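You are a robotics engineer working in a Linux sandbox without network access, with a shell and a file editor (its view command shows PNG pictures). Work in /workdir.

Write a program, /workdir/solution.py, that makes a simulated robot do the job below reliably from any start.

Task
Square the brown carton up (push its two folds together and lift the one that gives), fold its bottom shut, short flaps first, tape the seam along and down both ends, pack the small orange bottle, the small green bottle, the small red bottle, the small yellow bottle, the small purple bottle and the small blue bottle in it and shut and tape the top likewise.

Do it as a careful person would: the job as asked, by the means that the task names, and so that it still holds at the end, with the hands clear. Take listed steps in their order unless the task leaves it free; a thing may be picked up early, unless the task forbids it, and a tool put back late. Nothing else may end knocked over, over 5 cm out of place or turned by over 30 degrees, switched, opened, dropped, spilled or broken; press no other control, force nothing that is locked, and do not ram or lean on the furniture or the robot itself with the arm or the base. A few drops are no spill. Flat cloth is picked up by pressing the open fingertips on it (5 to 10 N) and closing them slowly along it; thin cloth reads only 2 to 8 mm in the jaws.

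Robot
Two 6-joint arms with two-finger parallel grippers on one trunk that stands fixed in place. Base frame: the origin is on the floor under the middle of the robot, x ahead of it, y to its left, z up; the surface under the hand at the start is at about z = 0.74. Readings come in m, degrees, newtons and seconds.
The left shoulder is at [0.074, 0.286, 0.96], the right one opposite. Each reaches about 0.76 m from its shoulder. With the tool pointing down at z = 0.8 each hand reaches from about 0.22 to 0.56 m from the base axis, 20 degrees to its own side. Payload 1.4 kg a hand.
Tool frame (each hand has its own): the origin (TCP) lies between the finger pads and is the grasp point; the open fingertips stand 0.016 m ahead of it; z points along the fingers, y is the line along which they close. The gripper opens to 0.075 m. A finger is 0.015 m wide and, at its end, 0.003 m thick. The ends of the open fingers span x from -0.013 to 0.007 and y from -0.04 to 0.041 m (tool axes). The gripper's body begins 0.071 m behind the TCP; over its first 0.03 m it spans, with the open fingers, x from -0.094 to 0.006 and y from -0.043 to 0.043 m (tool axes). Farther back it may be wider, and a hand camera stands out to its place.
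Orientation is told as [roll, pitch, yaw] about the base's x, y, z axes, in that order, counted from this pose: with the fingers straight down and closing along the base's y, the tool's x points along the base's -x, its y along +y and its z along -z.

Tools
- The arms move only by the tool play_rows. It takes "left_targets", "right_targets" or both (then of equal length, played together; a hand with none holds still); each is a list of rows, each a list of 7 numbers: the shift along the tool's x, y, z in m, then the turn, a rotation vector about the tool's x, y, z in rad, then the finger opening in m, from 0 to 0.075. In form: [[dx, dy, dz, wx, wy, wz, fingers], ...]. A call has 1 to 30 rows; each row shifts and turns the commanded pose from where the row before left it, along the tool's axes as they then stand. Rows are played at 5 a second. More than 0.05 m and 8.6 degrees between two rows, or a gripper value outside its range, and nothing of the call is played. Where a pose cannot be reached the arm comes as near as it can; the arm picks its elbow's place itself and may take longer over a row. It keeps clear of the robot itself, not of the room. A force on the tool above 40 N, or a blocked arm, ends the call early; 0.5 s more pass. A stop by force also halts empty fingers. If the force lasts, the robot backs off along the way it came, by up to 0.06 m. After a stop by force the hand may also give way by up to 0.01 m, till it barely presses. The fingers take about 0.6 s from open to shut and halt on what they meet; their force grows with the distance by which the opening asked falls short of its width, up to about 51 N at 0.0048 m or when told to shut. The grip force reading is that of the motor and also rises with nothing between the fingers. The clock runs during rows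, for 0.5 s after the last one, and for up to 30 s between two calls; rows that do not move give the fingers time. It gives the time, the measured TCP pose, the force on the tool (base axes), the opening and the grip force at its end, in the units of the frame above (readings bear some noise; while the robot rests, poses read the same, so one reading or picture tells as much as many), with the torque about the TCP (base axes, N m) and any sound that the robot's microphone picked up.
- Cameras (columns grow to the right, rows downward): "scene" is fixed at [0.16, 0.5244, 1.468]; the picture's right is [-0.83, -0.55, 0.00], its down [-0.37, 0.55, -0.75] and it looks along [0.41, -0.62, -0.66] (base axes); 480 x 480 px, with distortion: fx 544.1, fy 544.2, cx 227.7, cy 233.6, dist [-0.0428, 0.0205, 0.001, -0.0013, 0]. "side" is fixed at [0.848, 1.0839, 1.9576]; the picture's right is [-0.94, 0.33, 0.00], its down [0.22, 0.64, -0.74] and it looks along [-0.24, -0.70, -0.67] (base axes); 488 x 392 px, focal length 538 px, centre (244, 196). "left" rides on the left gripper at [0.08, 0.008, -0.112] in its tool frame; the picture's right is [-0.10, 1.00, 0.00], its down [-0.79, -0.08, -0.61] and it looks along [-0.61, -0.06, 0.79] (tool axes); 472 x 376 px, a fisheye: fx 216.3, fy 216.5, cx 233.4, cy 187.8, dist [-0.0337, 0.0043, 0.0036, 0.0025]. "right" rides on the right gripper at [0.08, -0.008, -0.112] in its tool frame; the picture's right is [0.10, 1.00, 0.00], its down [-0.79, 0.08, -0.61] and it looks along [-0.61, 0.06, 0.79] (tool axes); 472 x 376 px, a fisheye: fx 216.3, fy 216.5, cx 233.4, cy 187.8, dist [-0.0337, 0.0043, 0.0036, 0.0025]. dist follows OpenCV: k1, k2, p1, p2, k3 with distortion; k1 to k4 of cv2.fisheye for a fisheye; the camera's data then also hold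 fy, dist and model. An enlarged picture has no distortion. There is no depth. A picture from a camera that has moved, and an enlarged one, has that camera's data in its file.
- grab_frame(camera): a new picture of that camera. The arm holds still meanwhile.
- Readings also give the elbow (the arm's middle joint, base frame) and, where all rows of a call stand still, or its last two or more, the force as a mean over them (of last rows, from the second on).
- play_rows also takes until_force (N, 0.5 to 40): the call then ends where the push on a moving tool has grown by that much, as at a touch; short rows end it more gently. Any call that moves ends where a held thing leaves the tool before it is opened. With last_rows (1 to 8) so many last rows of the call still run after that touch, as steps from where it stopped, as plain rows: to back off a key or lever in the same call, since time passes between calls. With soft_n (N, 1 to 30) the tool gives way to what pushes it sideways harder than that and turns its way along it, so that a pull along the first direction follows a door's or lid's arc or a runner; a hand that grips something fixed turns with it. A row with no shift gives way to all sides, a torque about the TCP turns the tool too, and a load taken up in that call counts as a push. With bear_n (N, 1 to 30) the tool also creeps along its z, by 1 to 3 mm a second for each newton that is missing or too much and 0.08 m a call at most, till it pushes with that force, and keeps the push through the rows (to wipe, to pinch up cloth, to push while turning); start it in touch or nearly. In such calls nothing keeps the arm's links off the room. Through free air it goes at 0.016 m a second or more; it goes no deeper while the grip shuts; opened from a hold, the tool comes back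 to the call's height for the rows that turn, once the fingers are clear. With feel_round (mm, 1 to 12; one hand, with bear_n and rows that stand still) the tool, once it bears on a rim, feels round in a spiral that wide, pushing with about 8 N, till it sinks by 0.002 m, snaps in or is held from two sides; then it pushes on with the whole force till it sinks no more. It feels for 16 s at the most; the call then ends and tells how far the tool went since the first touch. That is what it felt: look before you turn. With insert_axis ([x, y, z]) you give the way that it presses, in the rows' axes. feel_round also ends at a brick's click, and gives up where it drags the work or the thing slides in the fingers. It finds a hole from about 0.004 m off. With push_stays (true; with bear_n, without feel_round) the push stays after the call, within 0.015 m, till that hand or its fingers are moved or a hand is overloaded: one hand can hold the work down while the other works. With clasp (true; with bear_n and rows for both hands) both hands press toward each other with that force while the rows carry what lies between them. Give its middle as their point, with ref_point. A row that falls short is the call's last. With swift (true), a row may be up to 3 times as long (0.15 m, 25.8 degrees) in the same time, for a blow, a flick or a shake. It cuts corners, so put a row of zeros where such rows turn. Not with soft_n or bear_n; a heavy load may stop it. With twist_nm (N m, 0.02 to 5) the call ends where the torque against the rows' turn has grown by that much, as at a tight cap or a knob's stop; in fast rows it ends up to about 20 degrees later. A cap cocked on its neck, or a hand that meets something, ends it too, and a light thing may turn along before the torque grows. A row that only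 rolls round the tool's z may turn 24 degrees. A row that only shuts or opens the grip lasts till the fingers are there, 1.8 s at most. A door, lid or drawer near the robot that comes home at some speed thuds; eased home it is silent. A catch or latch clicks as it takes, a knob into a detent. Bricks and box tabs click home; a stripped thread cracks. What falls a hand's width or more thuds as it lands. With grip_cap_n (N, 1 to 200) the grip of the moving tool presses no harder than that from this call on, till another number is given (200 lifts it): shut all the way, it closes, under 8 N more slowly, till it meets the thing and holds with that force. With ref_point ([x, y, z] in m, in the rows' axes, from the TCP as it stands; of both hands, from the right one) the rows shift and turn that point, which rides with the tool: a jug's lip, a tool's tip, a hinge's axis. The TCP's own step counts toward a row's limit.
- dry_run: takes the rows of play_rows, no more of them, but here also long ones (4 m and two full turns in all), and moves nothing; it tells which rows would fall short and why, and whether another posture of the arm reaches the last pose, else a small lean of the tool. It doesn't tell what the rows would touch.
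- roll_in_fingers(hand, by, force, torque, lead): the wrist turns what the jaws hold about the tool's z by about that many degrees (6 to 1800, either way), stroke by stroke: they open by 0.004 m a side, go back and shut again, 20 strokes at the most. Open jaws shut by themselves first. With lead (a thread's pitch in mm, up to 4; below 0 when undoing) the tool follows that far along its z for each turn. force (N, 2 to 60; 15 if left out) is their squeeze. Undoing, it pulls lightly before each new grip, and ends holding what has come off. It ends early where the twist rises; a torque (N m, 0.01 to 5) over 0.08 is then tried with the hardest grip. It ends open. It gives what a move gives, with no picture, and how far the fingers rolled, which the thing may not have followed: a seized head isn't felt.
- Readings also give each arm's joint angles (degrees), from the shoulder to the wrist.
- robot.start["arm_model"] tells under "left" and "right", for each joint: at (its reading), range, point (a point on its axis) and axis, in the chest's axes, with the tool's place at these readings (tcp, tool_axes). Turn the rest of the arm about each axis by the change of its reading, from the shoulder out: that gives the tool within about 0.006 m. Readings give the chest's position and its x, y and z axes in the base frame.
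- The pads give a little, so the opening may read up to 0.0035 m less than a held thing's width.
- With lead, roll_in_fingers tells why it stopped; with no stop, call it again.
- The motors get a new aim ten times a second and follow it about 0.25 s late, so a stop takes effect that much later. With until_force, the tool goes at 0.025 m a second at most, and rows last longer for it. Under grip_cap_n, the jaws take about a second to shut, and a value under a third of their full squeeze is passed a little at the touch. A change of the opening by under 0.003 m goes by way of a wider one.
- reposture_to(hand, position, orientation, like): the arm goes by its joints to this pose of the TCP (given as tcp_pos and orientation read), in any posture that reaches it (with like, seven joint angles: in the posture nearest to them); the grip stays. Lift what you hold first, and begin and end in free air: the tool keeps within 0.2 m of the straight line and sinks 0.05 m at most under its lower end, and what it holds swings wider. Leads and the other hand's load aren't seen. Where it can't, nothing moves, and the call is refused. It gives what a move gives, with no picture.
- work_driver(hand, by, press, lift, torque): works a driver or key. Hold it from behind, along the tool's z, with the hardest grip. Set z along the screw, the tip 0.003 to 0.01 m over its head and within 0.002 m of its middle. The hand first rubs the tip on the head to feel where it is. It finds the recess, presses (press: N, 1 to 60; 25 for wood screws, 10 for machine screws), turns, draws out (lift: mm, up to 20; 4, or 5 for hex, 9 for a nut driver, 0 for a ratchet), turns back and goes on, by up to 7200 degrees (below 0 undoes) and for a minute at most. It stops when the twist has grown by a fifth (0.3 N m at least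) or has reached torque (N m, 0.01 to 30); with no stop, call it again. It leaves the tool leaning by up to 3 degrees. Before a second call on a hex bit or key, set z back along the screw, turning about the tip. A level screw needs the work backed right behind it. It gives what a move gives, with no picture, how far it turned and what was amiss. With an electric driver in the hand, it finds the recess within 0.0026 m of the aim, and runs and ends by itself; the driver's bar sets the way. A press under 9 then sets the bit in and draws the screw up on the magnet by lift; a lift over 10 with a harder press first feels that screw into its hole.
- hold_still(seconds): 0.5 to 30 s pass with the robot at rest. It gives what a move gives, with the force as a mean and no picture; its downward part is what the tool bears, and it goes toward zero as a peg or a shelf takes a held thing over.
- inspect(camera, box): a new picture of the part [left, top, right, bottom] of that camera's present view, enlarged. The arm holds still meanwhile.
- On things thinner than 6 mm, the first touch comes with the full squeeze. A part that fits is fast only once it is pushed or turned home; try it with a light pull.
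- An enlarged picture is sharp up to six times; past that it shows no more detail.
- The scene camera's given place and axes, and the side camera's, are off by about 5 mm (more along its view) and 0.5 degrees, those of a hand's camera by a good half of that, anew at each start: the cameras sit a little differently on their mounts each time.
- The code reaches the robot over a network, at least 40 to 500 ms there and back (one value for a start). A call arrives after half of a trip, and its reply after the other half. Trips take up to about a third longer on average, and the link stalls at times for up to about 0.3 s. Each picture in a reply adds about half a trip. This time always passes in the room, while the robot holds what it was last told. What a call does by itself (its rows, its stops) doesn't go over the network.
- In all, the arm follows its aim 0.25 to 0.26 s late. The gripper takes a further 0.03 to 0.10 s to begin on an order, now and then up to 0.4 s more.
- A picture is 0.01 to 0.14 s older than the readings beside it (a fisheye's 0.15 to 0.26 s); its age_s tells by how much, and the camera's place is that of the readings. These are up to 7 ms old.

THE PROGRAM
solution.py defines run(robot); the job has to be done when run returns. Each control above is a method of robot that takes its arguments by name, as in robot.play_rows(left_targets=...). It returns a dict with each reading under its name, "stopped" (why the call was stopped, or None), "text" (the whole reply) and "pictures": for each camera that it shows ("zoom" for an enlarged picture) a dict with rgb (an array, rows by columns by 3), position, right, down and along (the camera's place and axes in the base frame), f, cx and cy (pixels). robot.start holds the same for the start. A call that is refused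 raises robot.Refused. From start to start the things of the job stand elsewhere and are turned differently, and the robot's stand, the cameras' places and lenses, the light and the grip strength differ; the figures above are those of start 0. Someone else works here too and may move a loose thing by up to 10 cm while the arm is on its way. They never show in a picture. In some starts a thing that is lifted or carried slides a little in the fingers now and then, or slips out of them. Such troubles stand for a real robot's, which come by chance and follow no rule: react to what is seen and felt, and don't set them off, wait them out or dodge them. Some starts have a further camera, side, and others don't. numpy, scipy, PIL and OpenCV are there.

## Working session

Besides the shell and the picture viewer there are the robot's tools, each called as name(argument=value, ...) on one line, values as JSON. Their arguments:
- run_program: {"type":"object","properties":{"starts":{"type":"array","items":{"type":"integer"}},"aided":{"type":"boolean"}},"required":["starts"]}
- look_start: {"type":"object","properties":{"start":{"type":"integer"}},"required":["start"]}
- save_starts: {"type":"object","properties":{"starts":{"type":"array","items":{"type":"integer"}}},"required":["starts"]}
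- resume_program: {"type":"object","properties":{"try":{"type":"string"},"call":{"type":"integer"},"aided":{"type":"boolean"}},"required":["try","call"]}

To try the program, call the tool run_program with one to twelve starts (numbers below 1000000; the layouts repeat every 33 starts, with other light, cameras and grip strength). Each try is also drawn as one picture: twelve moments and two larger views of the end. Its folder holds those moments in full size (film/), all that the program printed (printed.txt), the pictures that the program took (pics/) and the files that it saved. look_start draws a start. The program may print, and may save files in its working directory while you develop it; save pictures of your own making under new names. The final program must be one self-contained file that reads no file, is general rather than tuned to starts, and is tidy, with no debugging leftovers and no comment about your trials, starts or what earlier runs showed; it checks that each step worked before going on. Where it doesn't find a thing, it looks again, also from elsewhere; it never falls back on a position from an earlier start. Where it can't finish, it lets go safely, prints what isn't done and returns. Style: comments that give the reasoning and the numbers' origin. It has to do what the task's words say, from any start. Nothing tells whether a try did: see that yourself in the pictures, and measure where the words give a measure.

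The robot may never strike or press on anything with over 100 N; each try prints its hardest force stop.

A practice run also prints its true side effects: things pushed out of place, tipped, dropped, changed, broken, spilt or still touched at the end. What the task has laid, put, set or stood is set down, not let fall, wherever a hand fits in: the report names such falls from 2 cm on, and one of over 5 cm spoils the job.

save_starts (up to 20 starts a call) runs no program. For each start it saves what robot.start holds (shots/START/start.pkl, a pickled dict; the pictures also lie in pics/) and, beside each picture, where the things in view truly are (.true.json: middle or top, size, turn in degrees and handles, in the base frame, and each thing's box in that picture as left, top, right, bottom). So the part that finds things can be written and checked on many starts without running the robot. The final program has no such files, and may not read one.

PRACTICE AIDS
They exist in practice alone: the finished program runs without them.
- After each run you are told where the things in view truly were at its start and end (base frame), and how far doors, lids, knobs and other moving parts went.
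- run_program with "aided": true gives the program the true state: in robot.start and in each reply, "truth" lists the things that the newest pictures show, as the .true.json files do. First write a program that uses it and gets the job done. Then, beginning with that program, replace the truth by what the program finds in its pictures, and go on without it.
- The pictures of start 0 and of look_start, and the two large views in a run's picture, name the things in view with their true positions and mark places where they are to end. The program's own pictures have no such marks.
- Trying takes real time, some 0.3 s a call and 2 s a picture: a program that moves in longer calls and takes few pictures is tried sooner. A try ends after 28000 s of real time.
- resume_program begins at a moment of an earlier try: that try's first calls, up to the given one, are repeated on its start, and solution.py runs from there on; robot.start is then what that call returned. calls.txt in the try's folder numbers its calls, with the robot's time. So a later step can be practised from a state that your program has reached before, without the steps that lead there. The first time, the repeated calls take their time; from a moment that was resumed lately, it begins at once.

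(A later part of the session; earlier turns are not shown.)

```bash
cd /workdir; sed -n 278,302p src/job2.py; cat src/base.py
```

```text
        if apart(handle, body("right", A.read("right"), OPEN)) > 0.042:
            break
    print("   tilt", tilt)  # DBG
    A.travel("left", gun(-end - 0.03, -0.06, -24))
    # The gun may have swung between the pads. Up to 8 degrees are allowed for, since the roller lays no tape 0.015 m beside the seam.
    slid = roll_in(S.view("left"), A.read("left") @ inv(WORK_GRIP)) - seat
    print("   slid", (seat * 1000).round(1), (slid * 1000).round(1))  # DBG
    if MOCK: slid = NONE  # DBG
    if np.linalg.norm(slid) > 0.012:
        return False
    grip = turned(grip, grip[:3, 3], Y, 0.8 * atan2d(slid[2], ROLL[0] - grip[0, 3]))
    A.point["left"] = apply(inv(grip), ROLLER)
    A.move("left", gun(-end - 0.01, -0.06, -24), speed=0.05)
    A.settle("left")
    roll((-end, -0.06, -24), 5.5 * ahead, -13 * Z - 3 * ahead, ahead, speed=0.02)
    A.heard = ""
    for z in (-0.035, -0.008):
        roll((-end, z, -24), 5.5 * ahead + Z, -13 * Z - 3 * ahead, ahead)
    # The tape rips off the roll once for every 0.02 m. A stub of it has to be parted while the right hand still holds the carton.
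    if height() < -0.035 or "rip" not in A.heard and not MOCK:
        A.both([shifted(A.goal["left"], d * seam[:3, 1] - 0.015 * ahead) for d in (0, 0.13)], None, (NONE, -13 * Z), speed=0.04)
        return False
    roll((-end, top + 0.002, -15), 2.5 * ahead + Z, -13 * Z)
    roll((-0.073, top + 0.006, -10), ahead, -13 * Z)
    A.trim["left"] = level(A.trim["left"])
import contextlib
import re

import cv2
import numpy as np
from scipy.optimize import linear_sum_assignment
from scipy.spatial.transform import Rotation

TABLE = 0.74
HANDS = ("left", "right")
SIDE = {"left": 1.0, "right": -1.0}
OPEN = 0.075
X, Y, Z = np.eye(3)
DOWN = np.diag([-1.0, 1.0, -1.0])


def vec(*a):
    return np.array(a, float)


def unit(v):
    v = np.asarray(v, float)
    return v / np.linalg.norm(v)


def rot(axis, deg):
    return Rotation.from_rotvec(unit(axis) * np.radians(deg)).as_matrix()


def pose(p, R=None):
    T = np.eye(4)
    T[:3, 3] = p
    if R is not None:
        T[:3, :3] = R
    return T


def inv(T):
    return pose(-T[:3, :3].T @ T[:3, 3], T[:3, :3].T)


def apply(T, P):
    return np.asarray(P, float) @ T[:3, :3].T + T[:3, 3]


def shifted(T, d):
    return pose(T[:3, 3] + d, T[:3, :3])


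def turned(T, point, axis, deg):
    R = rot(axis, deg)
    return pose(point + R @ (T[:3, 3] - point), R @ T[:3, :3])


def axes(z, x=None, y=None):
    z = unit(z)
    if y is None:
        y = unit(np.cross(z, x))
        return np.column_stack([np.cross(y, z), y, z])
    x = unit(np.cross(y, z))
    return np.column_stack([x, np.cross(z, x), z])


def rotvec(R):
    return Rotation.from_matrix(R).as_rotvec()


def blend(A, B, s):
    w = rotvec(A[:3, :3].T @ B[:3, :3])
    return pose((1 - s) * A[:3, 3] + s * B[:3, 3], A[:3, :3] @ Rotation.from_rotvec(s * w).as_matrix())


def gap(A, B):
    return np.linalg.norm(A[:3, 3] - B[:3, 3]), np.degrees(np.linalg.norm(rotvec(A[:3, :3].T @ B[:3, :3])))


def wrap(deg):
    return (deg + 180.0) % 360.0 - 180.0


def level(v):
    return v * vec(1, 1, 0)


def yaw_of(T):
    return atan2d(T[1, 0], T[0, 0])


def cosd(a):
    return np.cos(np.radians(a))


def sind(a):
    return np.sin(np.radians(a))


def atan2d(a, b):
    return np.degrees(np.arctan2(a, b))


# Arm lengths, from the joint points in robot.start["arm_model"].
UPPER, FORE, WRIST, FORE_BEND = 0.264, 0.2523, 0.074, 13.76
WRIST_TO_TCP = vec(0.044, 0.0, 0.1665)
LIMITS = np.array([[-148, 173], [-88, 118], [16, 175], [-88, 88], [2, 178], [-118, 118]], float)
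TIP, EYE = vec(0.0, 0.0, 0.016), vec(0.08, 0.0, -0.112)


def ik(hand, T):
    s = SIDE[hand]
    R = T[:3, :3]
    w = T[:3, 3] - R @ WRIST_TO_TCP - vec(0.06, 0.3 * s, 0.96)
    az = atan2d(w[1], w[0])
    out, nrm = vec(cosd(az), sind(az), 0), vec(-sind(az), cosd(az), 0)
    z = R[:, 2]
    elev = atan2d(z[2], z @ out)
    if elev > 90:
        elev -= 360
    side = np.degrees(np.arcsin(np.clip(z @ nrm, -1, 1)))
    r, h = w @ out - 0.02 - WRIST * cosd(elev), w[2] - WRIST * sind(elev)
    c = (r * r + h * h - UPPER ** 2 - FORE ** 2) / (2 * UPPER * FORE)
    bend = np.degrees(np.arccos(np.clip(c, -1, 1)))
    up = atan2d(h, r) + atan2d(FORE * sind(bend), UPPER + FORE * cosd(bend))
    j2, j3 = 90 - up, bend + FORE_BEND
    x0 = sind(elev) * out - cosd(elev) * Z
    roll = atan2d(np.cross(x0, R[:, 0]) @ z, x0 @ R[:, 0])
    return vec(-s * az, j2, j3 - 300 * max(c - 1, 0), 90 - j2 - j3 - elev, 90 + s * side, -s * roll)


def fk(hand, q, points=False):
    s = SIDE[hand]
    az = -s * q[0]
    out, nrm = vec(cosd(az), sind(az), 0), vec(-sind(az), cosd(az), 0)
    def way(e):
        return cosd(e) * out + sind(e) * Z
    elev = 90 - q[1] - q[2] - q[3]
    sh = vec(0.06, 0.3 * s, 0.96) + 0.02 * out
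    el = sh + UPPER * way(90 - q[1])
    wr = el + FORE * way(90 + FORE_BEND - q[1] - q[2])
    w = wr + WRIST * way(elev)
    side = s * (q[4] - 90)
    z = cosd(side) * way(elev) + sind(side) * nrm
    x0 = way(elev - 90)
    x = cosd(q[5]) * x0 - s * sind(q[5]) * np.cross(z, x0)
    R = np.column_stack([x, np.cross(z, x), z])
    T = pose(w + R @ WRIST_TO_TCP, R)
    return (T, np.array([sh, el, wr, w])) if points else T


def margin(hand, T):
    """How many degrees the joints are from their limits. A wrist or camera near the shoulder's axis counts as a limit too."""
    q, aside = ik(hand, T), np.hypot(*(apply(T, [-WRIST_TO_TCP, EYE])[:, :2] - (0.06, 0.3 * SIDE[hand])).T) - (0.12, 0.1)
    bend = q[2] - LIMITS[2, 0]
    return min((q - LIMITS[:, 0]).min(), (LIMITS[:, 1] - q).min(), 400 * aside.min(), max(bend, 0) ** 2 / 45)


# A finger as balls (x, z, radius): its straight front edge, and its back, which stops a flap along a slope of 47 degrees.
FINGER_BALLS = [(0.0, 0.012, 0.004), (-0.002, -0.012, 0.007), (-0.005, -0.036, 0.011), (-0.008, -0.06, 0.014),
                (-0.019, -0.008, 0.007), (-0.033, -0.023, 0.009), (-0.047, -0.038, 0.011), (-0.062, -0.056, 0.013)]


def gripper(hand, opening):
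    """Balls (x, y, z, radius) that cover the fingers, their racks, the motor and the camera, in the tool's axes."""
    balls = [(x, s * (opening / 2 + 0.7 * r), z, r) for x, z, r in FINGER_BALLS for s in (-1, 1)]
    balls += [(x, s * (0.045 - opening / 4), -0.085, 0.016) for x in (-0.01, -0.044, -0.078) for s in (-1, 1)]
    balls += [(-0.044, 0, z, 0.031) for z in (-0.11, -0.14, -0.17)]
    return balls + [(0.02, 0, -0.122, 0.008), (0.05, 0, -0.122, 0.008), (0.08, 0.008 * SIDE[hand], -0.112, 0.018)]


def body(hand, T, opening=0.0, held=()):
    """Balls (centres, radii) that cover the hand and the arm."""
    balls = np.array([*gripper(hand, opening), *held])
    shoulder, elbow, wrist, centre = fk(hand, ik(hand, T), True)[1]
    across = unit(np.cross(shoulder - vec(0.06, 0.3 * SIDE[hand], 0.96), Z))
    knee = elbow + 0.06 * rot(across, 90 - FORE_BEND) @ unit(wrist - elbow)
    motor = centre + 0.066 * np.cross(across, unit(centre - wrist))
    arm = np.vstack([np.linspace(wrist, motor, 3)[1:], np.linspace(wrist, knee, 6), np.linspace(elbow, shoulder, 5)[:3]])
    return np.vstack([apply(T, balls[:, :3]), arm]), np.r_[balls[:, 3], 0.036, 0.036, np.linspace(0.036, 0.07, 6), np.full(3, 0.06)]


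def tool(back, left, yaw):
    """The tool's axes when it is turned by yaw and its wrist then leans back (to the robot) and to the left."""
    return Rotation.from_rotvec(np.radians([-left, -back, 0])).as_matrix() @ rot(Z, yaw) @ DOWN


def bearing(hand, p):
    return atan2d(p[1] - 0.3 * SIDE[hand], p[0] - 0.06)


def reaching(hand, p, lean, turn=0.0):
    """The tool's axes when it leans from p toward its own shoulder, which gives it the longest reach."""
    return rot(Z, bearing(hand, p) + turn) @ tool(lean, 0, 0)


# The table, the plate that the arms stand on, the mast between them, and the side on which the table stands against a wall.
FIXED = [(pose(vec(0.7, 0, TABLE - 0.1)), vec(0.5, 1, 0.1)), (pose(vec(0, 0, 0.88)), vec(0.145, 0.45, 0.03)),
         (pose(vec(0, 0, 1.3)), vec(0.06, 0.06, 0.5)), (pose(vec(0.5, -0.7, 1)), vec(1, 0.2, 1))]


def room(balls, solids):
    """The least distance between balls and boxes (pose, half sizes)."""
    least = 1.0
    for T, half in solids:
        d = np.abs(apply(inv(T), balls[0])) - half
        least = min(least, (np.linalg.norm(np.maximum(d, 0), axis=1) + np.minimum(d.max(1), 0) - balls[1]).min())
    return least


def apart(a, b):
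    return (np.linalg.norm(a[0][:, None] - b[0], axis=2) - a[1][:, None] - b[1]).min()


def at(p, R, ref=TIP):
    """The tool pose that has the tool's point ref at p."""
    return pose(np.asarray(p, float) - R @ ref, R)


def project(cam, P):
    d = np.asarray(P, float) - cam["position"]
    x, y, z = d @ cam["right"], d @ cam["down"], d @ cam["along"]
    if cam.get("model") == "fisheye":
        r = np.maximum(np.hypot(x, y), 1e-9)
        t, k = np.arctan2(r, z), cam["dist"]
        s = t * (1 + k[0] * t ** 2 + k[1] * t ** 4 + k[2] * t ** 6 + k[3] * t ** 8) / r
        a, b = x * s, y * s
    else:
        z = np.maximum(z, 1e-3)
        a, b = x / z, y / z
        if cam.get("model") == "radial":
            k1, k2, p1, p2, k3 = cam["dist"]
            r2 = a * a + b * b
            s = 1 + k1 * r2 + k2 * r2 ** 2 + k3 * r2 ** 3
            a, b = a * s + 2 * p1 * a * b + p2 * (r2 + 2 * a * a), b * s + p1 * (r2 + 2 * b * b) + 2 * p2 * a * b
    return np.stack([cam["f"] * a + cam["cx"], cam.get("fy", cam["f"]) * b + cam["cy"]], -1)


# Joint stiffness (N m / rad) and the lag that friction causes (degrees), from command against reading.
STIFF = vec(80, 80, 80, 10, 10, 10)
LAG = vec(0.37, 1.05, 0.95, 1.15, 0.9, 0.7)
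CREEP = vec(6, 10, 8, 3, 4, 2.5)
STRIDE = vec(4.5, 4, 5, 7, 7, 7.5)
NONE = np.zeros(3)


def jacobian(hand, q, ref=TIP):
    T, (shoulder, elbow, wrist, centre) = fk(hand, q, True)
    s, p = SIDE[hand], apply(T, ref)
    across = vec(sind(s * q[0]), cosd(q[0]), 0)
    turns = np.array([-s * Z, across, across, across, s * np.cross(unit(centre - wrist), across), -s * T[:3, 2]])
    return np.cross(turns, p - np.array([vec(0.06, 0.3 * s, 0), shoulder, elbow, wrist, centre, centre])).T


class Trouble(Exception):
    """A step did not work."""


class Arms:
    def __init__(self, robot):
        self.robot = robot
        self.last = robot.start if "left_tcp_pos" in robot.start else robot.hold_still(seconds=0.5)
        self.cmd, self.goal, self.push, self.lead, self.trim = {}, {}, {}, {}, {}
        self.grip = {h: OPEN if self.width(h) > 0.07 else 0.0 for h in HANDS}
        self.things, self.heard, self.stale, self.rests = list, "", set(), {}
        self.sag = {h: np.zeros(6) for h in HANDS}
        self.off = {h: np.zeros(6) for h in HANDS}
        self.load = {h: (0.0, NONE) for h in HANDS}
        self.point = {h: TIP for h in HANDS}
        self.held = {h: np.zeros((0, 4)) for h in HANDS}
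        self.rebase(*HANDS)

    def rebase(self, *hands):
        for h in hands:
            self.cmd[h], self.goal[h] = self.reading(h), self.read(h)
            self.push[h], self.trim[h], self.lead[h] = NONE, NONE, np.zeros(6)
        self.stale.update(hands)

    def anchor(self, hand):
        """Rows are steps from the commanded pose, which is not told, and which a stop changes. This sets it to where the hand is."""
        self.stale.discard(hand)
        here, (position, orientation, joints) = self.reading(hand), (self.last[hand + k] for k in ("_tcp_pos", "_orientation", "_joint angles"))
        with contextlib.suppress(self.robot.Refused):
            self.last, self.cmd[hand] = self.robot.reposture_to(hand=hand, position=position, orientation=orientation, like=joints), here
            print("   anchored", hand, self.robot.n, np.round(gap(here, self.reading(hand)), 3), self.last["stopped"])  # DBG

    def reading(self, hand):
        return pose(self.last[hand + "_tcp_pos"], Rotation.from_euler("xyz", self.last[hand + "_orientation"], degrees=True).as_matrix() @ DOWN)

    def read(self, hand):
        return fk(hand, ik(hand, self.reading(hand)) + self.off[hand])

    def correct(self, hand, off):
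        """Takes a new estimate of how far the joints truly are from their readings; the arm stays where it is."""
        self.goal[hand] = fk(hand, ik(hand, self.goal[hand]) + off - self.off[hand])
        self.off[hand] = off

    def tip(self, hand):
        return apply(self.read(hand), self.point[hand])

    def miss(self, hand):
        return apply(self.goal[hand], self.point[hand]) - self.tip(hand)

    def width(self, hand):
        return self.last[hand + "_grip_width"]

    def force(self, hand):
        return np.array(self.last.get(hand + "_mean force", self.last[hand + "_ft_force"]))

    def command(self, hand, T, push, most=17.0):
        q = ik(hand, T)
        step = q - ik(hand, self.goal[hand])
        if np.abs(step).max() > 1e-6:
            self.lead[hand] = np.clip(step / 0.2 * CREEP, -LAG, LAG)
        self.goal[hand], self.push[hand] = T, push
        weight, middle = self.load[hand]
        torque = jacobian(hand, q, self.point[hand]).T @ push + jacobian(hand, q, middle)[2] * weight
        aim, ahead = ik(hand, shifted(T, self.trim[hand])) - self.off[hand], self.lead[hand] + self.sag[hand] + np.degrees(torque / STIFF)
        # A tool that stays 20 degrees behind its command is taken for blocked.
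        twist = gap(fk(hand, aim), fk(hand, aim + ahead))[1]
        self.twist = max(getattr(self, "twist", 0), twist)  # DBG
        return fk(hand, np.clip(aim + ahead * most / max(twist, most), *LIMITS.T))

    def parted(self, aims, least):
        """The aims, moved till they have the least gaps to the other arm and to the robot's body, and the gaps that they have."""
        for _ in range(4):
            balls = {h: body(h, aims.get(h, self.cmd[h]), self.grip[h]) for h in HANDS}
            gaps, moves = np.ones(2), {h: NONE for h in aims}
            for h in aims:
                P, radii = balls[h]
                stand = np.vstack([P.clip(T[:3, 3] - half, T[:3, 3] + half) for T, half in FIXED[1:3]]), 0.0
                for k, (Q, others) in enumerate((balls[HANDS[h == "left"]], stand)):
                    d = np.linalg.norm(P[:, None] - Q, axis=2) - radii[:, None] - others
                    i, j = np.unravel_index(d.argmin(), d.shape)
                    gaps[k] = min(gaps[k], d[i, j])
                    moves[h] = moves[h] + unit(P[i] - Q[j] + 1e-6) * max(least[k] - d[i, j], 0) / (1 if k else len(aims))
            if (gaps > least - 0.001).all():
                break
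            self.parting = np.maximum(getattr(self, "parting", 0), least - gaps)  # DBG
            aims = {h: shifted(T, moves[h]) for h, T in aims.items()}
        return aims, gaps

    def rows(self, steps, least):
        """The rows for as many steps as fit into one call, the commands at their end, the step of each row, and the least gaps."""
        rows, cmd, owners, nearest = {h + "_targets": [] for h in steps[0][0]}, dict(self.cmd), [], 1.0
        for i, (aims, openings) in enumerate(steps):
            aims, gaps = self.parted(aims, least)
            parts = 1 + int(max((gap(cmd[h], aims[h]) / vec(0.049, 8.5)).max() for h in aims))
            if parts + len(owners) > 30:
                break
            owners, nearest = owners + [i] * parts, np.minimum(nearest, gaps)
            for h in aims:
                for T in [blend(cmd[h], aims[h], (k + 1) / parts) for k in range(parts)]:
                    D, cmd[h] = inv(cmd[h]) @ T, T
                    rows[h + "_targets"].append([float(a) for a in (*D[:3, 3], *rotvec(D[:3, :3]), openings[h])])
        return rows, cmd, owners, nearest

    def eased(self, hand, path):
        """Draws a long last row out, so that the arm does not swing past its end and stick there."""
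        before, (T, opening, push) = path[-2][0] if len(path) > 1 else self.goal[hand], path[-1]
        step = np.abs(ik(hand, T) - ik(hand, before)).max()
        shares = (0.5, 0.78, 0.92, 1) if step > 2.5 else (0.55, 0.85, 1) if step > 0.8 else (1,)
        return path[:-1] + [(blend(before, T, s), opening, push) for s in shares]

    def play(self, paths, twist=17.0):
        """paths: {hand: [(pose, opening, push), ...]}, one entry a row."""
        paths, steps, done, least = {h: self.eased(h, p) for h, p in paths.items()}, [], 0, vec(-0.008, 0.002)
        for h, p in paths.items():  # DBG
            T = min((r[0] for r in p), key=lambda T: margin(h, T))  # DBG
            if margin(h, T) < -1: print("   limit", h, ik(h, T).round())  # DBG
        for i in range(max(map(len, paths.values()))):
            row = {h: path[min(i, len(path) - 1)] for h, path in paths.items()}
            self.grip.update({h: opening for h, (_, opening, _) in row.items()})
            steps.append(({h: self.command(h, T, push, twist) for h, (T, _, push) in row.items()}, dict(self.grip)))
        if self.twist > 17: print('   twist', self.robot.n + 1, round(self.twist)); self.twist = 0  # DBG
        while done < len(steps):
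            rows, cmd, owners, nearest = self.rows(steps[done:], least)
            # The robot keeps the commanded poses clear of itself, though a hand that presses never gets to its own.
            answer = self.robot.dry_run(**rows)["text"] if nearest.min() < 0.05 else ""
            met = np.array(["other arm" in answer, "robot's body" in answer]) & (least < 0.05)
            if met.any():
                least = np.where(met, np.maximum(least, nearest) + 0.006, least)
                continue
            if np.any(getattr(self, 'parting', 0)): print('   parted', self.robot.n + 1, np.round(self.parting * 1000), np.round(least * 1000)); self.parting = 0  # DBG
            self.last, self.cmd = self.robot.play_rows(**rows), cmd
            self.heard += "".join(re.findall(r"\brip\b|\bsnap\b", " ".join(re.findall("heard.*", self.last["text"]))))
            stop = self.last["stopped"]
            if stop or "out of reach" in self.last["text"]: print("!!", self.robot.n, (stop or "")[:120], [l[:6] + l[50:] for l in self.last["text"].split("\n") if "reach" in l], nearest)  # DBG
            if stop or "out of reach" in self.last["text"]:
                self.stale.update(HANDS)
            if stop:
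                # A stop takes the push off both hands. One that presses may be taken for blocked, and then goes on more gently.
                row = re.search(r"row (\d+).*blocked", stop)
                if row and twist > 13 and any(self.push[h].any() for h in paths):
                    self.cmd, done = {h: self.reading(h) for h in HANDS}, done + owners[int(row.group(1)) - 1]
                    later = {h: paths.get(h, [])[done:] or [(self.goal[h], self.grip[h], self.push[h])] for h in HANDS}
                    return self.play({h: [(*p[0][:2], s * p[0][2]) for s in (0.4, 0.7)] + p for h, p in later.items()}, twist - 2)
                self.rebase(*HANDS)
                raise Trouble(stop.split("): ")[-1].split(";")[0])
            if any(float(m) > 0.015 or float(deg) > 8 for m, deg in re.findall(r"short by ([\d.]+) m and ([\d.]+)", self.last["text"])):
                pushes = dict(self.push)
                self.rebase(*paths)
                self.cmd.update({h: self.command(h, self.goal[h], pushes[h]) for h in paths})
                raise Trouble("a pose was out of reach")
            done += owners[-1] + 1

    def path(self, hand, goals=None, grip=None, push=NONE, speed=0.15, spin=40.0):
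        T, poses, F = self.goal[hand], [], pose(self.point[hand])
        for G in [T] if goals is None else [goals] if isinstance(goals, np.ndarray) else goals:
            d, a = gap(T, G)
            n = 1 + int(max(d / (0.2 * speed), a / (0.2 * spin), 0 if poses else np.linalg.norm(push - self.push[hand]) / 3))
            poses += [blend(T @ F, G @ F, (i + 1) / n) @ inv(F) for i in range(n)]
            T = G
        pushes = np.linspace(self.push[hand], push, len(poses) + 1)[1:]
        return [(T, self.grip[hand] if grip is None else grip, f) for T, f in zip(poses, pushes)]

    def freedom(self, hand, opening):
        """A function that tells how far a pose is from the things, from the other arm and from the joints' limits."""
        other = HANDS[hand == "left"]
        # A hand that presses is commanded well beyond its true place, and the robot guards the commanded place too.
        arm = [np.concatenate(both) for both in zip(*(body(other, T[other], self.grip[other], self.held[other]) for T in (self.goal, self.cmd)))]
        things = self.things()

        def free(T):
            balls = body(hand, T, opening, self.held[hand])
            return vec(room(balls, things), room(balls, FIXED), apart(balls, arm) - 0.01, margin(hand, T) / 250)

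        return free

    def travel(self, hand, G, grip=None):
        """Goes to G through free air, by a short detour that keeps clear of the things and the other arm."""
        if hand in self.stale:
            self.anchor(hand)
        S, self.trim[hand] = self.goal[hand], NONE
        self.grip[hand] = min(self.grip[hand], OPEN if grip is None else grip)
        free = self.freedom(hand, self.grip[hand])
        ends, chance = [(T, free(T) - 0.003) for T in (S, G)], np.random.default_rng(0)
        first, last = ik(hand, S), ik(hand, G)

        def way(via):
            stops = [first, *via, last]
            return [fk(hand, q) for a, b in zip(stops, stops[1:]) for q in np.linspace(a, b, int(1.99 + np.abs((a - b) / STRIDE).max()))[1:]] or [G]

        def cost(via, bound):
            length, lack = np.linalg.norm(np.diff([first, *via, last], axis=0) / STRIDE, axis=1).sum(), 0.0
            for T in sorted(way(via), key=lambda T: chance.random()):
                # Close to the two ends no more room is asked for than they have themselves.
                lack = max(lack, (np.min([f + 0.25 * gap(T, E)[0] for E, f in ends], axis=0).clip(max=0.025) - free(T)).max())
                if length + 5000 * lack > bound:
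                    break
            return length + 5000 * lack, lack, via

        def exits(T):
            ways = [ik(hand, shifted(T, d)) for d in (NONE, -0.06 * T[:3, 2], 0.06 * Z, 0.13 * Z, 0.1 * Z - 0.06 * T[:3, 2])]
            return [(q, q - vec(outward, 0, 0, 0, 0, 0)) for outward in (0, 25, 50) for q in ways]

        best = (1e9,)
        for via in [p + q[::-1] for p in exits(S) for q in exits(G)]:
            best = min(best, cost(np.array(via), best[0]), key=lambda c: c[0])
        for n in range(600):
            if best[1] < n * 1e-5:
                break
            best = min(best, cost(best[2] + chance.normal(size=6) * STRIDE * chance.choice((0.5, 1.5, 4)) * chance.choice(2, (4, 1)), best[0]), key=lambda c: c[0])
        if best[1] > 0.004: print("   tight travel", hand, round(best[1] * 1000), [(f * 1000).round() for _, f in ends])  # DBG
        rows = [(T, self.grip[hand], NONE) for T in way(best[2])]
        self.play({hand: rows if grip is None else self.eased(hand, rows) + [(G, grip, NONE)]})
        self.learn(hand)

    def move(self, hand, goals=None, **how):
        return self.play({hand: self.path(hand, goals, **how)})

    def both(self, left, right, pushes=(NONE, NONE), grips=(None, None), **how):
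        return self.play({h: self.path(h, G, g, f, **how) for h, G, g, f in zip(HANDS, (left, right), grips, pushes)})

    def follow(self, paths, *steered, normal=NONE):
        """Plays the paths, then adds to the steered hands' aim what they have stayed short of it, except along normal."""
        self.play(paths)
        for h in steered:
            trim = self.trim[h] + 0.7 * self.miss(h)
            self.trim[h] = np.clip(trim - (trim @ normal) * normal, -0.025, 0.025)

    def fingers(self, hand, opening):
        self.play({hand: [(self.goal[hand], opening, self.push[hand])]})
        return self.width(hand)

    def ease_off(self, *hands):
        """Takes the push off where the hand is: a fingertip that is lifted while it still sticks drags the carton along."""
        for h in hands:
            self.goal[h], self.trim[h] = shifted(self.goal[h], -self.miss(h)), NONE
        self.play({h: self.path(h) for h in hands})

    def carry(self, hand, balls=np.zeros((0, 4)), point=TIP, weight=0.0, middle=NONE):
        """Notes what the hand holds (nothing, if nothing is given), in the tool's axes."""
        self.held[hand], self.point[hand], self.load[hand] = balls, point, (weight, middle)

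    def behind(self, hand):
        return ik(hand, self.goal[hand]) - ik(hand, self.read(hand))

    def learn(self, hand):
        """After a move through free air: what the joints have stayed off their goal is their sag in this posture."""
        # Sag and friction leave 2 degrees. Twice that means that the robot has cut a row short, as it does near its limits.
        if np.abs(self.behind(hand)).max() > 4:
            self.anchor(hand)
            self.fingers(hand, self.grip[hand])
        self.sag[hand] = np.clip(self.sag[hand] + 0.7 * self.behind(hand), -3, 3)

    def settle(self, hand, within=0.002):
        for slack in (1, 1, 1, 2, 2):
            self.learn(hand)
            if np.linalg.norm(self.miss(hand)) < slack * within:
                return
            e = self.behind(hand)
            self.lead[hand] = np.where(np.abs(e) > 0.15 * vec(1, 1, 1, 2, 2, 4), 0.85 * np.sign(e) * LAG, 0.5 * self.lead[hand])
            self.fingers(hand, self.grip[hand])
```

```bash
cd /workdir; cat src/see.py
```

```text
# The carton: half the inner length and width, the walls' height, the flaps' depth and the card's thickness.
LONG, WIDE, HIGH, FLAP, CARD = 0.08, 0.055, 0.125, 0.055, 0.0035
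# The moments (N m) at which a flap's crease yields, from the push that folds it. Let go, a flap springs back by nearly half.
SHORT_CREASE, LONG_CREASE = 0.19, 0.27
# The upper flaps of the standing carton, by their place in Sight.angles, and the way that each one's wall faces.
NEAR, FAR, RIGHT, LEFT = 1, 2, 3, 4
OUT = {NEAR: X, FAR: -X, RIGHT: Y, LEFT: -Y}


def panels(square=90.0, upper=(0, 0, 0, 0), lower=(0, 0, 0, 0)):
    """The carton's 12 panels as (pose, half sizes), seen from the middle of its upper rim.

    x runs along the seam. square is the angle between the walls; the flaps go in the order +x, -x, +y, -y.
    """
    across, out = vec(cosd(square), sind(square), 0), []
    for k, (middle, along) in enumerate(((LONG * X, across), (-LONG * X, -across), (WIDE * across, -X), (-WIDE * across, X))):
        half, drop = (WIDE, CARD) if k < 2 else (LONG, 0.0)
        wall = pose(middle - HIGH / 2 * Z, axes(Z, x=along))
        out.append((wall @ pose(-CARD / 2 * Y), vec(half, CARD / 2, HIGH / 2 - drop)))
        for s, fold in ((1, upper[k]), (-1, lower[k])):
            hinge = wall @ pose(s * (HIGH / 2 - drop) * Z, rot(X, -s * fold))
            out.append((hinge @ pose(vec(0, -CARD / 2, s * FLAP / 2)), vec(half - CARD, CARD / 2, FLAP / 2)))
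    return out


def placed(T, solids):
    return [(T @ S, half) for S, half in solids]


def ramp(a, low, high):
    return np.clip((a - low) / (high - low), 0, 1)


def sample(image, q):
    q = (q - 0.5).astype(np.float32)
    return cv2.remap(image, q[..., 0], q[..., 1], cv2.INTER_LINEAR)


def grid(xs, ys, zs):
    return np.stack(np.meshgrid(xs, ys, zs, indexing="ij"), -1).reshape(-1, 3)


def ring(radius, z=0.0, n=12):
    return np.array([(radius * cosd(a), radius * sind(a), z) for a in np.arange(n) * 360 / n])


def tinted(cam, hue, spread, least):
    """How surely each pixel has this hue, with at least so much colour."""
    return ramp(np.abs(wrap(cam["hue"] - hue)), spread + 8, spread) * ramp(cam["colour"], 0.6 * least, 1.4 * least)


def sorted_out(cam, casts):
    """Adds to a picture what its pixels show. Colours are log ratios to the grey table, which undoes cast and exposure."""
    r, g, b = np.log(cv2.GaussianBlur(cam["rgb"].astype(np.float32), (0, 0), 0.7) + 3).transpose(2, 0, 1)
    values = np.dstack([r - g, g - b, g])
    table = sample(values, project(cam, grid(np.arange(0.3, 0.62, 0.01), np.arange(-0.45, 0.45, 0.01), TABLE))[None])[0]
    grey = [v[(np.hypot(v[:, 0], v[:, 1] - 0.08) < 0.18) & (v[:, 2] > np.log(70))] for v in (table, values[::5, ::5].reshape(-1, 3))]
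    # A camera's exposure changes, but its cast stays. So that is taken from the picture that has shown the most of the table.
    *cast, exposure = np.median(grey[len(grey[0]) < 100], axis=0)
    casts.append((len(grey[0]), cast))
    red, yellow, light = (values - np.float32([*max(casts)[1], exposure])).transpose(2, 0, 1)
    cam = dict(cam, light=light, hue=atan2d(yellow, red), colour=np.hypot(red, yellow))
    dark = cv2.morphologyEx(np.uint8((light < -0.7) & (red + yellow < 0.2)), cv2.MORPH_OPEN, np.ones((5, 5)))
    return dict(cam, card=tinted(cam, 55, 12, 0.2) * ramp(light, -1.8, -1.5), tape=tinted(cam, 55, 12, 0.55), blue=tinted(cam, -140, 25, 0.3),
                clear=np.float32(1 - cv2.dilate(dark, np.ones((5, 5)), borderValue=1)))


def on_level(cam, pixel, z):
    """The point at height z that a pixel shows, or None if it is far off the table."""
    P = grid(np.arange(0, 1, 0.03), np.arange(-0.9, 0.9, 0.03), z)
    p = P[np.linalg.norm(project(cam, P) - pixel, axis=1).argmin()]
    for _ in range(3):
        q = project(cam, [p, p + 0.001 * X, p + 0.001 * Y])
        p = p + np.r_[0.001 * np.linalg.lstsq((q[1:] - q[0]).T, pixel - q[0], rcond=None)[0], 0].clip(-0.03, 0.03)
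    return p if np.linalg.norm(project(cam, p) - pixel) < 1 else None


def match(cams, marks, low, high):
    """The level pose, with (x, y, yaw) between low and high, in which the marks (image, points, weight) score best in the pictures."""
    chance = np.random.default_rng(0)
    tried = chance.uniform(low, high, (12000, 3))
    for spread in (0.015, 0.01, 0.007, 0.004, 0.002, 0.001, 0.0):
        x, y, c, s = tried[:, :1], tried[:, 1:2], cosd(tried[:, 2:]), sind(tried[:, 2:])
        moved = [np.stack([x + c * P[:, 0] - s * P[:, 1], y + s * P[:, 0] + c * P[:, 1], 0 * x + P[:, 2]], -1) for _, P, _ in marks]
        score = np.mean([sum(weight * sample(cam[image], project(cam, P)).mean(1) for (image, _, weight), P in zip(marks, moved)).clip(0) for cam in cams], axis=0)
        tried = np.repeat(tried[np.argsort(-score)[:150]], 12, axis=0)
        tried += chance.normal(size=tried.shape) * vec(1, 1, 800) * spread * (np.arange(len(tried)) % 12 > 0)[:, None]
    return pose(vec(*tried[0, :2], 0), rot(Z, tried[0, 2])), score.max()


def table_edge(cam):
    """The x of the table's near edge: the farthest line across the picture at which the plain grey ends."""
    xs, ys = np.arange(0.16, 0.47, 0.002), np.arange(-0.45, 0.55, 0.005)
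    q = project(cam, grid(xs, ys, TABLE)).reshape(len(xs), len(ys), 2)
    light, colour, clear = (cv2.blur(sample(cam[k], q), (5, 1)) for k in ("light", "colour", "clear"))
    grey = (colour[8:] < 0.1) & (np.abs(light[8:]) < 0.4) & (np.minimum(clear[8:], clear[:-8]) > 0.9) & (colour[:-8] < 0.25)
    step = ramp(np.abs(light[6:-2] - light[2:-6]) + np.abs(colour[6:-2] - colour[2:-6]), 0.04, 0.1)
    score = (step * grey).sum(1) / (grey.sum(1) + 15)
    return xs[4:-4][score > 0.75 * score.max()][-1] - 0.003


# The bottles: their height and radius, their black caps' height and radius, and the hues of what they hold, each with its spread.
TALL, ROUND, CAP_TALL, CAP_ROUND = 0.107, 0.021, 0.015, 0.016
CAP_LEVEL = TABLE + TALL - CAP_TALL / 2
HUES = {"orange": (67, 10), "green": (125, 12), "red": (2, 12), "yellow": (92, 5), "purple": (-72, 14), "blue": (-130, 19)}


def bottles_in(cam):
    """The upright bottles in a picture, as (cap's middle, its seeming size over the true one, share of each hue)."""
    dark = cv2.morphologyEx(np.uint8((cam["light"] < -1.0) & (cam["colour"] < 0.35)), cv2.MORPH_OPEN, np.ones((3, 3)))
    count, _, sizes, middles = cv2.connectedComponentsWithStats(cv2.morphologyEx(dark, cv2.MORPH_CLOSE, np.ones((3, 3))))
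    shades, found = [tinted(cam, hue, spread, 0.3) + 0.5 * tinted(cam, hue, 2 * spread, 0.3) for hue, spread in HUES.values()], []
    for area, middle in zip(sizes[1:, 4], middles[1:] + 0.5):
        p = on_level(cam, middle, CAP_LEVEL) if area > 30 else None
        if p is None:
            continue
        outline = project(cam, p + np.vstack([ring(CAP_ROUND, s * CAP_TALL / 2, 24) for s in (-1, 1)]))
        # Blur takes about a pixel off a cap. The lower the camera, the more its size has to tell its distance.
        size, eye = (np.sqrt(area) + 1.2) / np.sqrt(cv2.contourArea(cv2.convexHull(np.float32(outline)))), cam["position"]
        nearer = size ** ramp(eye[2] - p[2], 0.3, 0.03)
        p, size, outline = eye + (p - eye) / nearer, size / nearer, middle + (outline - middle) * size
        # A white label may hide most of the colour.
        below = project(cam, p + grid((-0.012, 0, 0.012), (-0.012, 0, 0.012), np.linspace(-0.09, -0.025, 9)))[None]
        shares = np.array([sample(shade, below).mean() for shade in shades])
        inside, around = (np.median(sample(cam["light"], (middle + k * (outline - middle))[None])) for k in (0.5, 1.5))
        if 0.85 < size < 1.2 and abs(p[2] - CAP_LEVEL) < 0.025 and shares.max() > 0.06 and around > inside + 0.45:
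            found.append((p, size, shares))
    return found


def lying_in(cams, colour, low, high, others):
    """How plainly a fallen bottle shows outside of the solids in others, and its pose: on the table under its middle, x toward its cap."""
    def parts(cam):
        shown = np.ones_like(cam["light"])
        for solids in others:
            cv2.fillConvexPoly(shown, cv2.convexHull(np.int32(project(cam, edge_points(solids)).clip(-9999, 9999))), 0)
        label = 0.8 * ramp(cam["light"], 0.15, 0.3) * ramp(cam["colour"], 0.25, 0.15)
        return dict(cam, cap=shown * ramp(cam["light"], -0.7, -1.1) * ramp(cam["colour"], 0.45, 0.3), body=shown * (tinted(cam, *HUES[colour], 0.42) + label))

    along = np.linspace(-0.048, 0.008, 8)
    marks = [("cap", grid((0.041, 0.046, 0.051), (-0.012, 0, 0.012), 0), 0.45), ("cap", ring(0.032) + 0.046 * X, -0.7),
             ("body", grid(along, (-0.016, 0, 0.016), 0), 0.55), ("body", np.vstack([grid(along, (-0.028, 0.028), 0), grid(-0.075, (-0.01, 0.01), 0)]), -0.6)]
    M, score = match([parts(cam) for cam in cams], [(image, P + (TABLE + ROUND) * Z, weight) for image, P, weight in marks], low, high)
    print("   lying", colour, M[:2, 3].round(3), round(yaw_of(M)), round(score, 2), TRUTH.get("small %s bottle" % colour, {}).get("centre"))  # DBG
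    return score, shifted(M, TABLE * Z)


# The tape gun as it lies on its side, seen from its middle: x runs from the handle to the roller, z up.
GUN_HEIGHT, ROLL, ROLLER = 0.029, vec(0.037, 0.009, 0), vec(0.142, -0.051, 0)


def gun_in(cam):
    """The gun's pose in a picture, by its blue hub in the brown roll and its blue handle; None if it does not show."""
    along = np.linspace(-0.151, -0.028, 8)
    marks = [("blue", ROLL + np.vstack([ring(0.033, 0.025), ring(0.015, 0.025, 6)]), 0.2),
             ("tape", ROLL + np.vstack([ring(0.043, 0.025), ring(0.051, 0.025), ring(0.051, 0.01)]), 0.45),
             ("blue", grid(along, (-0.026, -0.01), (-0.012, 0.012)), 0.45), ("blue", grid(along, (-0.04, 0.004), 0), -0.3)]
    marks = [(image, P + (TABLE + GUN_HEIGHT) * Z, weight) for image, P, weight in marks]
    G, score = match([cam], [(image, P - ROLL, weight) for image, P, weight in marks], (0.22, 0.05, -60), (0.8, 0.6, 120))
    return G @ pose((TABLE + GUN_HEIGHT) * Z - ROLL) if score > 0.6 else None


def roll_in(cam, G):
    """How far the tape roll is from where the gun's pose G has it, by the rims of its face (radii 0.038 and 0.055 m)."""
    best, warm = NONE, cam["colour"] * cosd(cam["hue"] - 45)
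    for step in (0.006, 0.002, 0.0005):
        tried = best + step * grid(*np.tile(np.arange(-6, 7), (3, 1)))
        score = sum(side * inside * sample(warm, project(cam, apply(G, tried[:, None] + ROLL + ring(radius + side * step, 0.025, 36)))).mean(1)
                    for radius, inside in ((0.038, 1), (0.055, -1)) for side in (-1, 1))
        best = tried[score.argmax()]
    return best


def first_hit(eye, P, solids):
    """For the rays from eye through P: how far they go, and which solid they meet."""
    rays = (P - eye) / np.linalg.norm(P - eye, axis=1, keepdims=True)
    depth = np.full((len(solids), len(P)), 9.0)
    for d, (T, half) in zip(depth, solids):
        ends = (np.array([-half, half])[:, None] - apply(inv(T), eye)) / (rays @ T[:3, :3] + 1e-12)
        near, far = ends.min(0).max(1), ends.max(0).min(1)
        d[(near < far) & (near > 0)] = near[(near < far) & (near > 0)]
    return depth.min(0), depth.argmin(0)


# Points along the edges of a panel's two faces, in shares of its half sizes, and the edges' directions.
EDGES = np.array([(s, face, end, 1, 0, 0) for s in np.linspace(-0.9, 0.9, 10) for face in (-1, 1) for end in (-1, 1)] +
                 [(end, face, s, 0, 0, 1) for s in np.linspace(-0.85, 0.85, 7) for face in (-1, 1) for end in (-1, 1)])


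def edge_points(solids):
    return np.vstack([apply(T, EDGES[:, :3] * half) for T, half in solids])


def edge_offsets(cam, solids, reach):
    """Looks for the solids' edges in a picture: which points show, their normals, how far off they lie, how surely."""
    P, eye = edge_points(solids), cam["position"]
    far = np.linalg.norm(P - eye, axis=1)
    aside = np.cross(P - eye, np.vstack([EDGES[:, 3:] @ T[:3, :3].T for T, _ in solids]))
    aside *= (1.5 * far / cam["f"] / (np.linalg.norm(aside, axis=1) + 1e-9))[:, None]
    (da, a), (db, b) = first_hit(eye, P - aside, solids), first_hit(eye, P + aside, solids)
    facing = np.array([T[:3, 1] for T, _ in solids])
    outline = (db > 8) * 1.0 - (da > 8)
    inner = (np.maximum(da, db) < 8) & (a != b) & ((np.abs(da - db) > 0.03) | (np.abs((facing[a] * facing[b]).sum(1)) < 0.8))
    shown = np.flatnonzero(((outline != 0) | inner & (reach < 3)) & (first_hit(eye, P, solids)[0] > far - 0.001))
    q, outline = project(cam, P[shown]), outline[shown, None]
    normal = project(cam, (P + aside)[shown]) - q
    normal /= np.linalg.norm(normal, axis=1, keepdims=True) + 1e-9
    steps = np.arange(-2.5 * reach, 2.5 * reach + 0.1, 0.5)

    def across(image, shift):
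        return sample(cam[image], q[:, None] + (steps[:, None] + shift) * normal[:, None])

    edge = np.where(outline, ramp(outline * (across("card", -1.2) - across("card", 1.2)), 0.2, 0.8),
                    0.5 * ramp(np.abs(across("light", -1) - across("light", 1)), 0.08, 0.4))
    edge = edge ** 2 * across("clear", 0) * np.exp(-0.5 * (steps / reach) ** 2)
    total = edge.sum(1)
    seen = (outline[:, 0] != 0) & (across("clear", 0).min(1) > 0.5)
    return shown, normal, edge @ steps / (total + 1e-9), total / (total + 0.7), seen


# The outline of an open finger as its camera sees it, in the tool's axes: up the back edge, round the tip, down the outer side.
FINGER = np.array([(-39.5, 37.5, -34.6), (-23, 37.5, -8.6), (-8, 37.5, 13.1), (5, 37.5, 15.4), (5, 40.2, 16.6), (5, 44, -5.6),
                   (5, 52.2, -27.6), (5, 62.5, -51.6)]) / 1000


def mount_error(cam, T):
    """How far a hand's camera is from its given place, in the axes of the tool T, by where it sees its own open fingers."""
    P, ahead = (np.array([a + (s + more) * (b - a) for line in (FINGER, FINGER[::-1] * (1, -1, 1)) for a, b in zip(line, line[1:])
                          for s in (0.2, 0.5, 0.8)]) for more in (0, 0.01))
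    normal = (project(cam, apply(T, ahead)) - project(cam, apply(T, P)))[:, ::-1] * (1, -1)
    normal /= np.linalg.norm(normal, axis=1, keepdims=True)
    best = NONE
    for step, pixels in ((0.002, 2.5), (0.0007, 1.5), (0.00025, 1)):
        tried = best + step * grid(*np.outer((1, 1, 2), np.arange(-5, 6))) @ np.array([cam[k] for k in ("right", "down", "along")])
        q = project(cam, apply(T, P) - tried[:, None])
        best = tried[np.tanh(2 * (sample(cam["light"], q + pixels * normal) - sample(cam["light"], q - pixels * normal))).mean(1).argmax()]
    return best @ T[:3, :3]


CAMERAS = ("scene",) + HANDS


def nudged(T, e):
    """T, shifted by e[:3] (cm) and turned about its own origin by e[3:] (degrees)."""
    return pose(T[:3, 3] + e[:3] / 100, Rotation.from_rotvec(np.radians(e[3:6])).as_matrix() @ T[:3, :3])


def bottle_solid(cap):
    return pose(vec(*cap[:2], TABLE + TALL / 2)), vec(ROUND, ROUND, TALL / 2)


def gun_solids(G):
    return placed(G, [(pose(vec(0.065, 0, 0)), vec(0.09, 0.063, GUN_HEIGHT)), (pose(vec(-0.09, -0.018, 0)), vec(0.064, 0.011, 0.016))])


# The rim of the flat carton's bottom end, seen from the middle of the wall that it lies on. Its layers gape by 2 degrees.
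FLAT = pose(vec(WIDE, -HIGH / 2, 0.0055), rot(X, 90))


class Sight:
    """Keeps track of the things on the table, and of how far the three cameras are from where they are said to be."""

    def __init__(self, arms):
        self.arms, arms.things = arms, self.things
        self.edge, self.gun, self.gun_home = None, None, None
        self.bottles, self.fallen, self.moved, self.packed, self.taken = {}, {}, [], {}, {}
        self.rim, self.angles, self.maybe = None, np.zeros(9), []
        self.scene_off, self.mounts, self.casts = np.zeros(6), {hand: [NONE] for hand in HANDS}, {name: [] for name in CAMERAS}
        self.doubt = np.diag(np.r_[np.full(6, 0.6), np.full(12, 1.5)] ** 2)

    def solids(self, change=np.zeros(15)):
        a = self.angles + change[6:]
        return placed(nudged(self.rim, change), panels(a[0], a[1:5], a[5:]))

    def things(self):
        """All that stands in an arm's way."""
        things = [bottle_solid(p) for p in self.bottles.values()] + [(shifted(M, ROUND * Z), vec(TALL / 2, ROUND, ROUND)) for M in self.fallen.values()]
        home = self.gun if self.gun_home is None else self.gun_home
        if self.edge is not None:
            # The instruction card leans back from 0.4 m behind the table's edge.
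            things.append((pose(vec(self.edge + 0.45, 0, TABLE + 0.11), rot(Y, 20)), vec(0.01, 0.22, 0.125)))
        if home is not None:
            # The job's part of the table ends with the tape gun. Further left lie other things, such as folded shirts.
            things.append((pose(vec(self.edge + 0.33, home[1, 3] + 0.425, TABLE)), vec(0.3, 0.3, 0.05)))
        return things + ([] if self.gun is None else gun_solids(self.gun)) + ([] if self.rim is None else self.solids())

    def corrected(self, name, cam, change=np.zeros(6)):
        if name in HANDS:
            q = ik(name, self.arms.read(name))
            M = fk(name, q + change) @ inv(fk(name, q - self.arms.off[name]))
        else:
            M = nudged(pose(cam["position"]), self.scene_off + change) @ pose(-np.asarray(cam["position"]))
        return dict(cam, position=apply(M, cam["position"]), **{k: M[:3, :3] @ cam[k] for k in ("right", "down", "along")})

    def picture(self, name):
        """A new picture, in which what the arms hide is marked as not clear."""
        cam = sorted_out(self.arms.robot.grab_frame(camera=name)["pictures"][name], self.casts[name])
        if name in HANDS:
            T, errors = self.arms.reading(name), self.mounts[name]
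            if len(errors) < 7 and self.arms.width(name) > OPEN - 0.0006:
                errors += [mount_error(cam, T)] * 2
            cam["position"] = cam["position"] + T[:3, :3] @ np.median(errors, axis=0)
        for hand in set(HANDS) - {name}:
            for p, r in zip(*body(hand, self.arms.read(hand))):
                depth = (p - cam["position"]) @ cam["along"]
                if r > 0.035 and depth > 0.08:
                    cv2.circle(cam["clear"], project(cam, p).clip(-9999, 9999).astype(int), int(0.036 * cam["f"] / np.linalg.norm(p - cam["position"])), 0, -1)
        return cam

    def view(self, name):
        return self.corrected(name, self.picture(name))

    def seat(self):
        low = min(T[2, 3] - np.abs(T[2, :3]) @ half for T, half in self.solids())
        self.rim = shifted(self.rim, (TABLE - low) * Z)

    def find(self, cam):
        """Moves the carton, in its present shape, to where it best covers the card in a picture."""
        P = edge_points(self.solids())[::7]
        middle = (P.min(0) + P.max(0)) / 2
        marks = [("card", middle * Z + size * (P - middle), weight) for size, weight in ((0.93, 1), (1.2, -0.5))]
        self.rim = match([cam], marks, (self.edge, -0.3, -90), (self.edge + 0.38, 0.4, 90))[0] @ shifted(self.rim, -level(middle))

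    def fit(self, views, prior):
        """Fits the carton's edges and the cameras' errors to pictures: the share of its outline found, the changes, their weights."""
        x = np.zeros(33)
        for reach in (14, 10, 7, 5, 3.5, 2.5, 1.8, 1.3):
            solids = self.solids(x[:15])
            P = edge_points(solids)
            moved = [edge_points(self.solids(x[:15] + 0.05 * k)) for k in np.eye(15)]
            H, g, counts = prior.copy(), -prior @ x, []
            for name, view in views.items():
                own = slice(15 + 6 * CAMERAS.index(name), 21 + 6 * CAMERAS.index(name))
                cam = self.corrected(name, view, x[own])
                i, normal, offset, weight, seen = edge_offsets(cam, solids, reach)
                q, J = project(cam, P[i]), np.zeros((33, len(i)))
                J[:15] = [((project(cam, M[i]) - q) * normal).sum(1) / 0.05 for M in moved]
                J[own] = [((project(self.corrected(name, view, x[own] + 0.05 * k), P[i]) - q) * normal).sum(1) / 0.05 for k in np.eye(6)]
                counts.append(((weight[seen] > 0.4).sum(), seen.sum() + 5))
                weight = weight / (1 + reach) ** 2
                H, g = H + J * weight @ J.T, g + J * weight @ offset
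            x = x + np.linalg.solve(H, g)
        found, expected = np.transpose(counts)
        return (found.sum() / expected.sum() + max(found / expected)) / 2, x, H, self.rim, self.angles

    def look(self, *names, shift=1.5, turn=6.0, angles=(4, 4, 4, 4, 4), lift=0.0):
        """Fits the carton to new pictures. The numbers say how far it may be from the last estimate (cm, degrees)."""
        if not lift:
            self.seat()
        if MOCK and self.rim is not None and (self.gun is not None or self.bottles or self.packed): self.arms.robot.n += len(names); return {}  # DBG
        views = {n: self.picture(n) for n in names}
        prior = np.diag(np.r_[shift, shift, lift, 5 * lift, 5 * lift, turn, angles, np.zeros(22)] ** 2 + 1e-6)
        # An arm's error changes with its posture and with the play in its joints.
        drift = np.r_[np.zeros(6), np.tile(vec(0.3, 0.3, 0.3, 0.8, 0.8, 0.8), 2)] * np.repeat([n in names for n in CAMERAS], 6)
        prior[15:, 15:] = self.doubt + np.diag(drift ** 2)
        prior, guesses, best = np.linalg.inv(prior), [(self.rim, self.angles)] + self.maybe, (-1,)
        # If little of its outline is where it should be, the carton is searched for all over the table.
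        for name in (None, *names):
            for self.rim, self.angles in guesses if best[0] < 0.6 else ():
                if name:
                    self.find(self.corrected(name, views[name]))
                other = self.fit(views, prior)
                if best[0] > 0: print("   refind", name, round(best[0], 2), round(other[0], 2))  # DBG
                best = other if other[0] > best[0] + (0.1 if name else 0.03) else best
        share, x, H, self.rim, self.angles = best
        if share < 0.3:
            report(self, views, share)  # DBG
            raise Trouble("the carton is not to be seen as it should be")
        self.rim, self.angles, self.maybe = nudged(self.rim, x), self.angles + x[6:15], []
        self.scene_off, self.doubt = self.scene_off + x[15:21], np.linalg.inv(H)[15:, 15:]
        for h, change in zip(HANDS, x[21:].reshape(2, 6)):
            self.arms.correct(h, self.arms.off[h] + change)
        report(self, views, share)  # DBG
        return {name: self.corrected(name, view) for name, view in views.items()}
```

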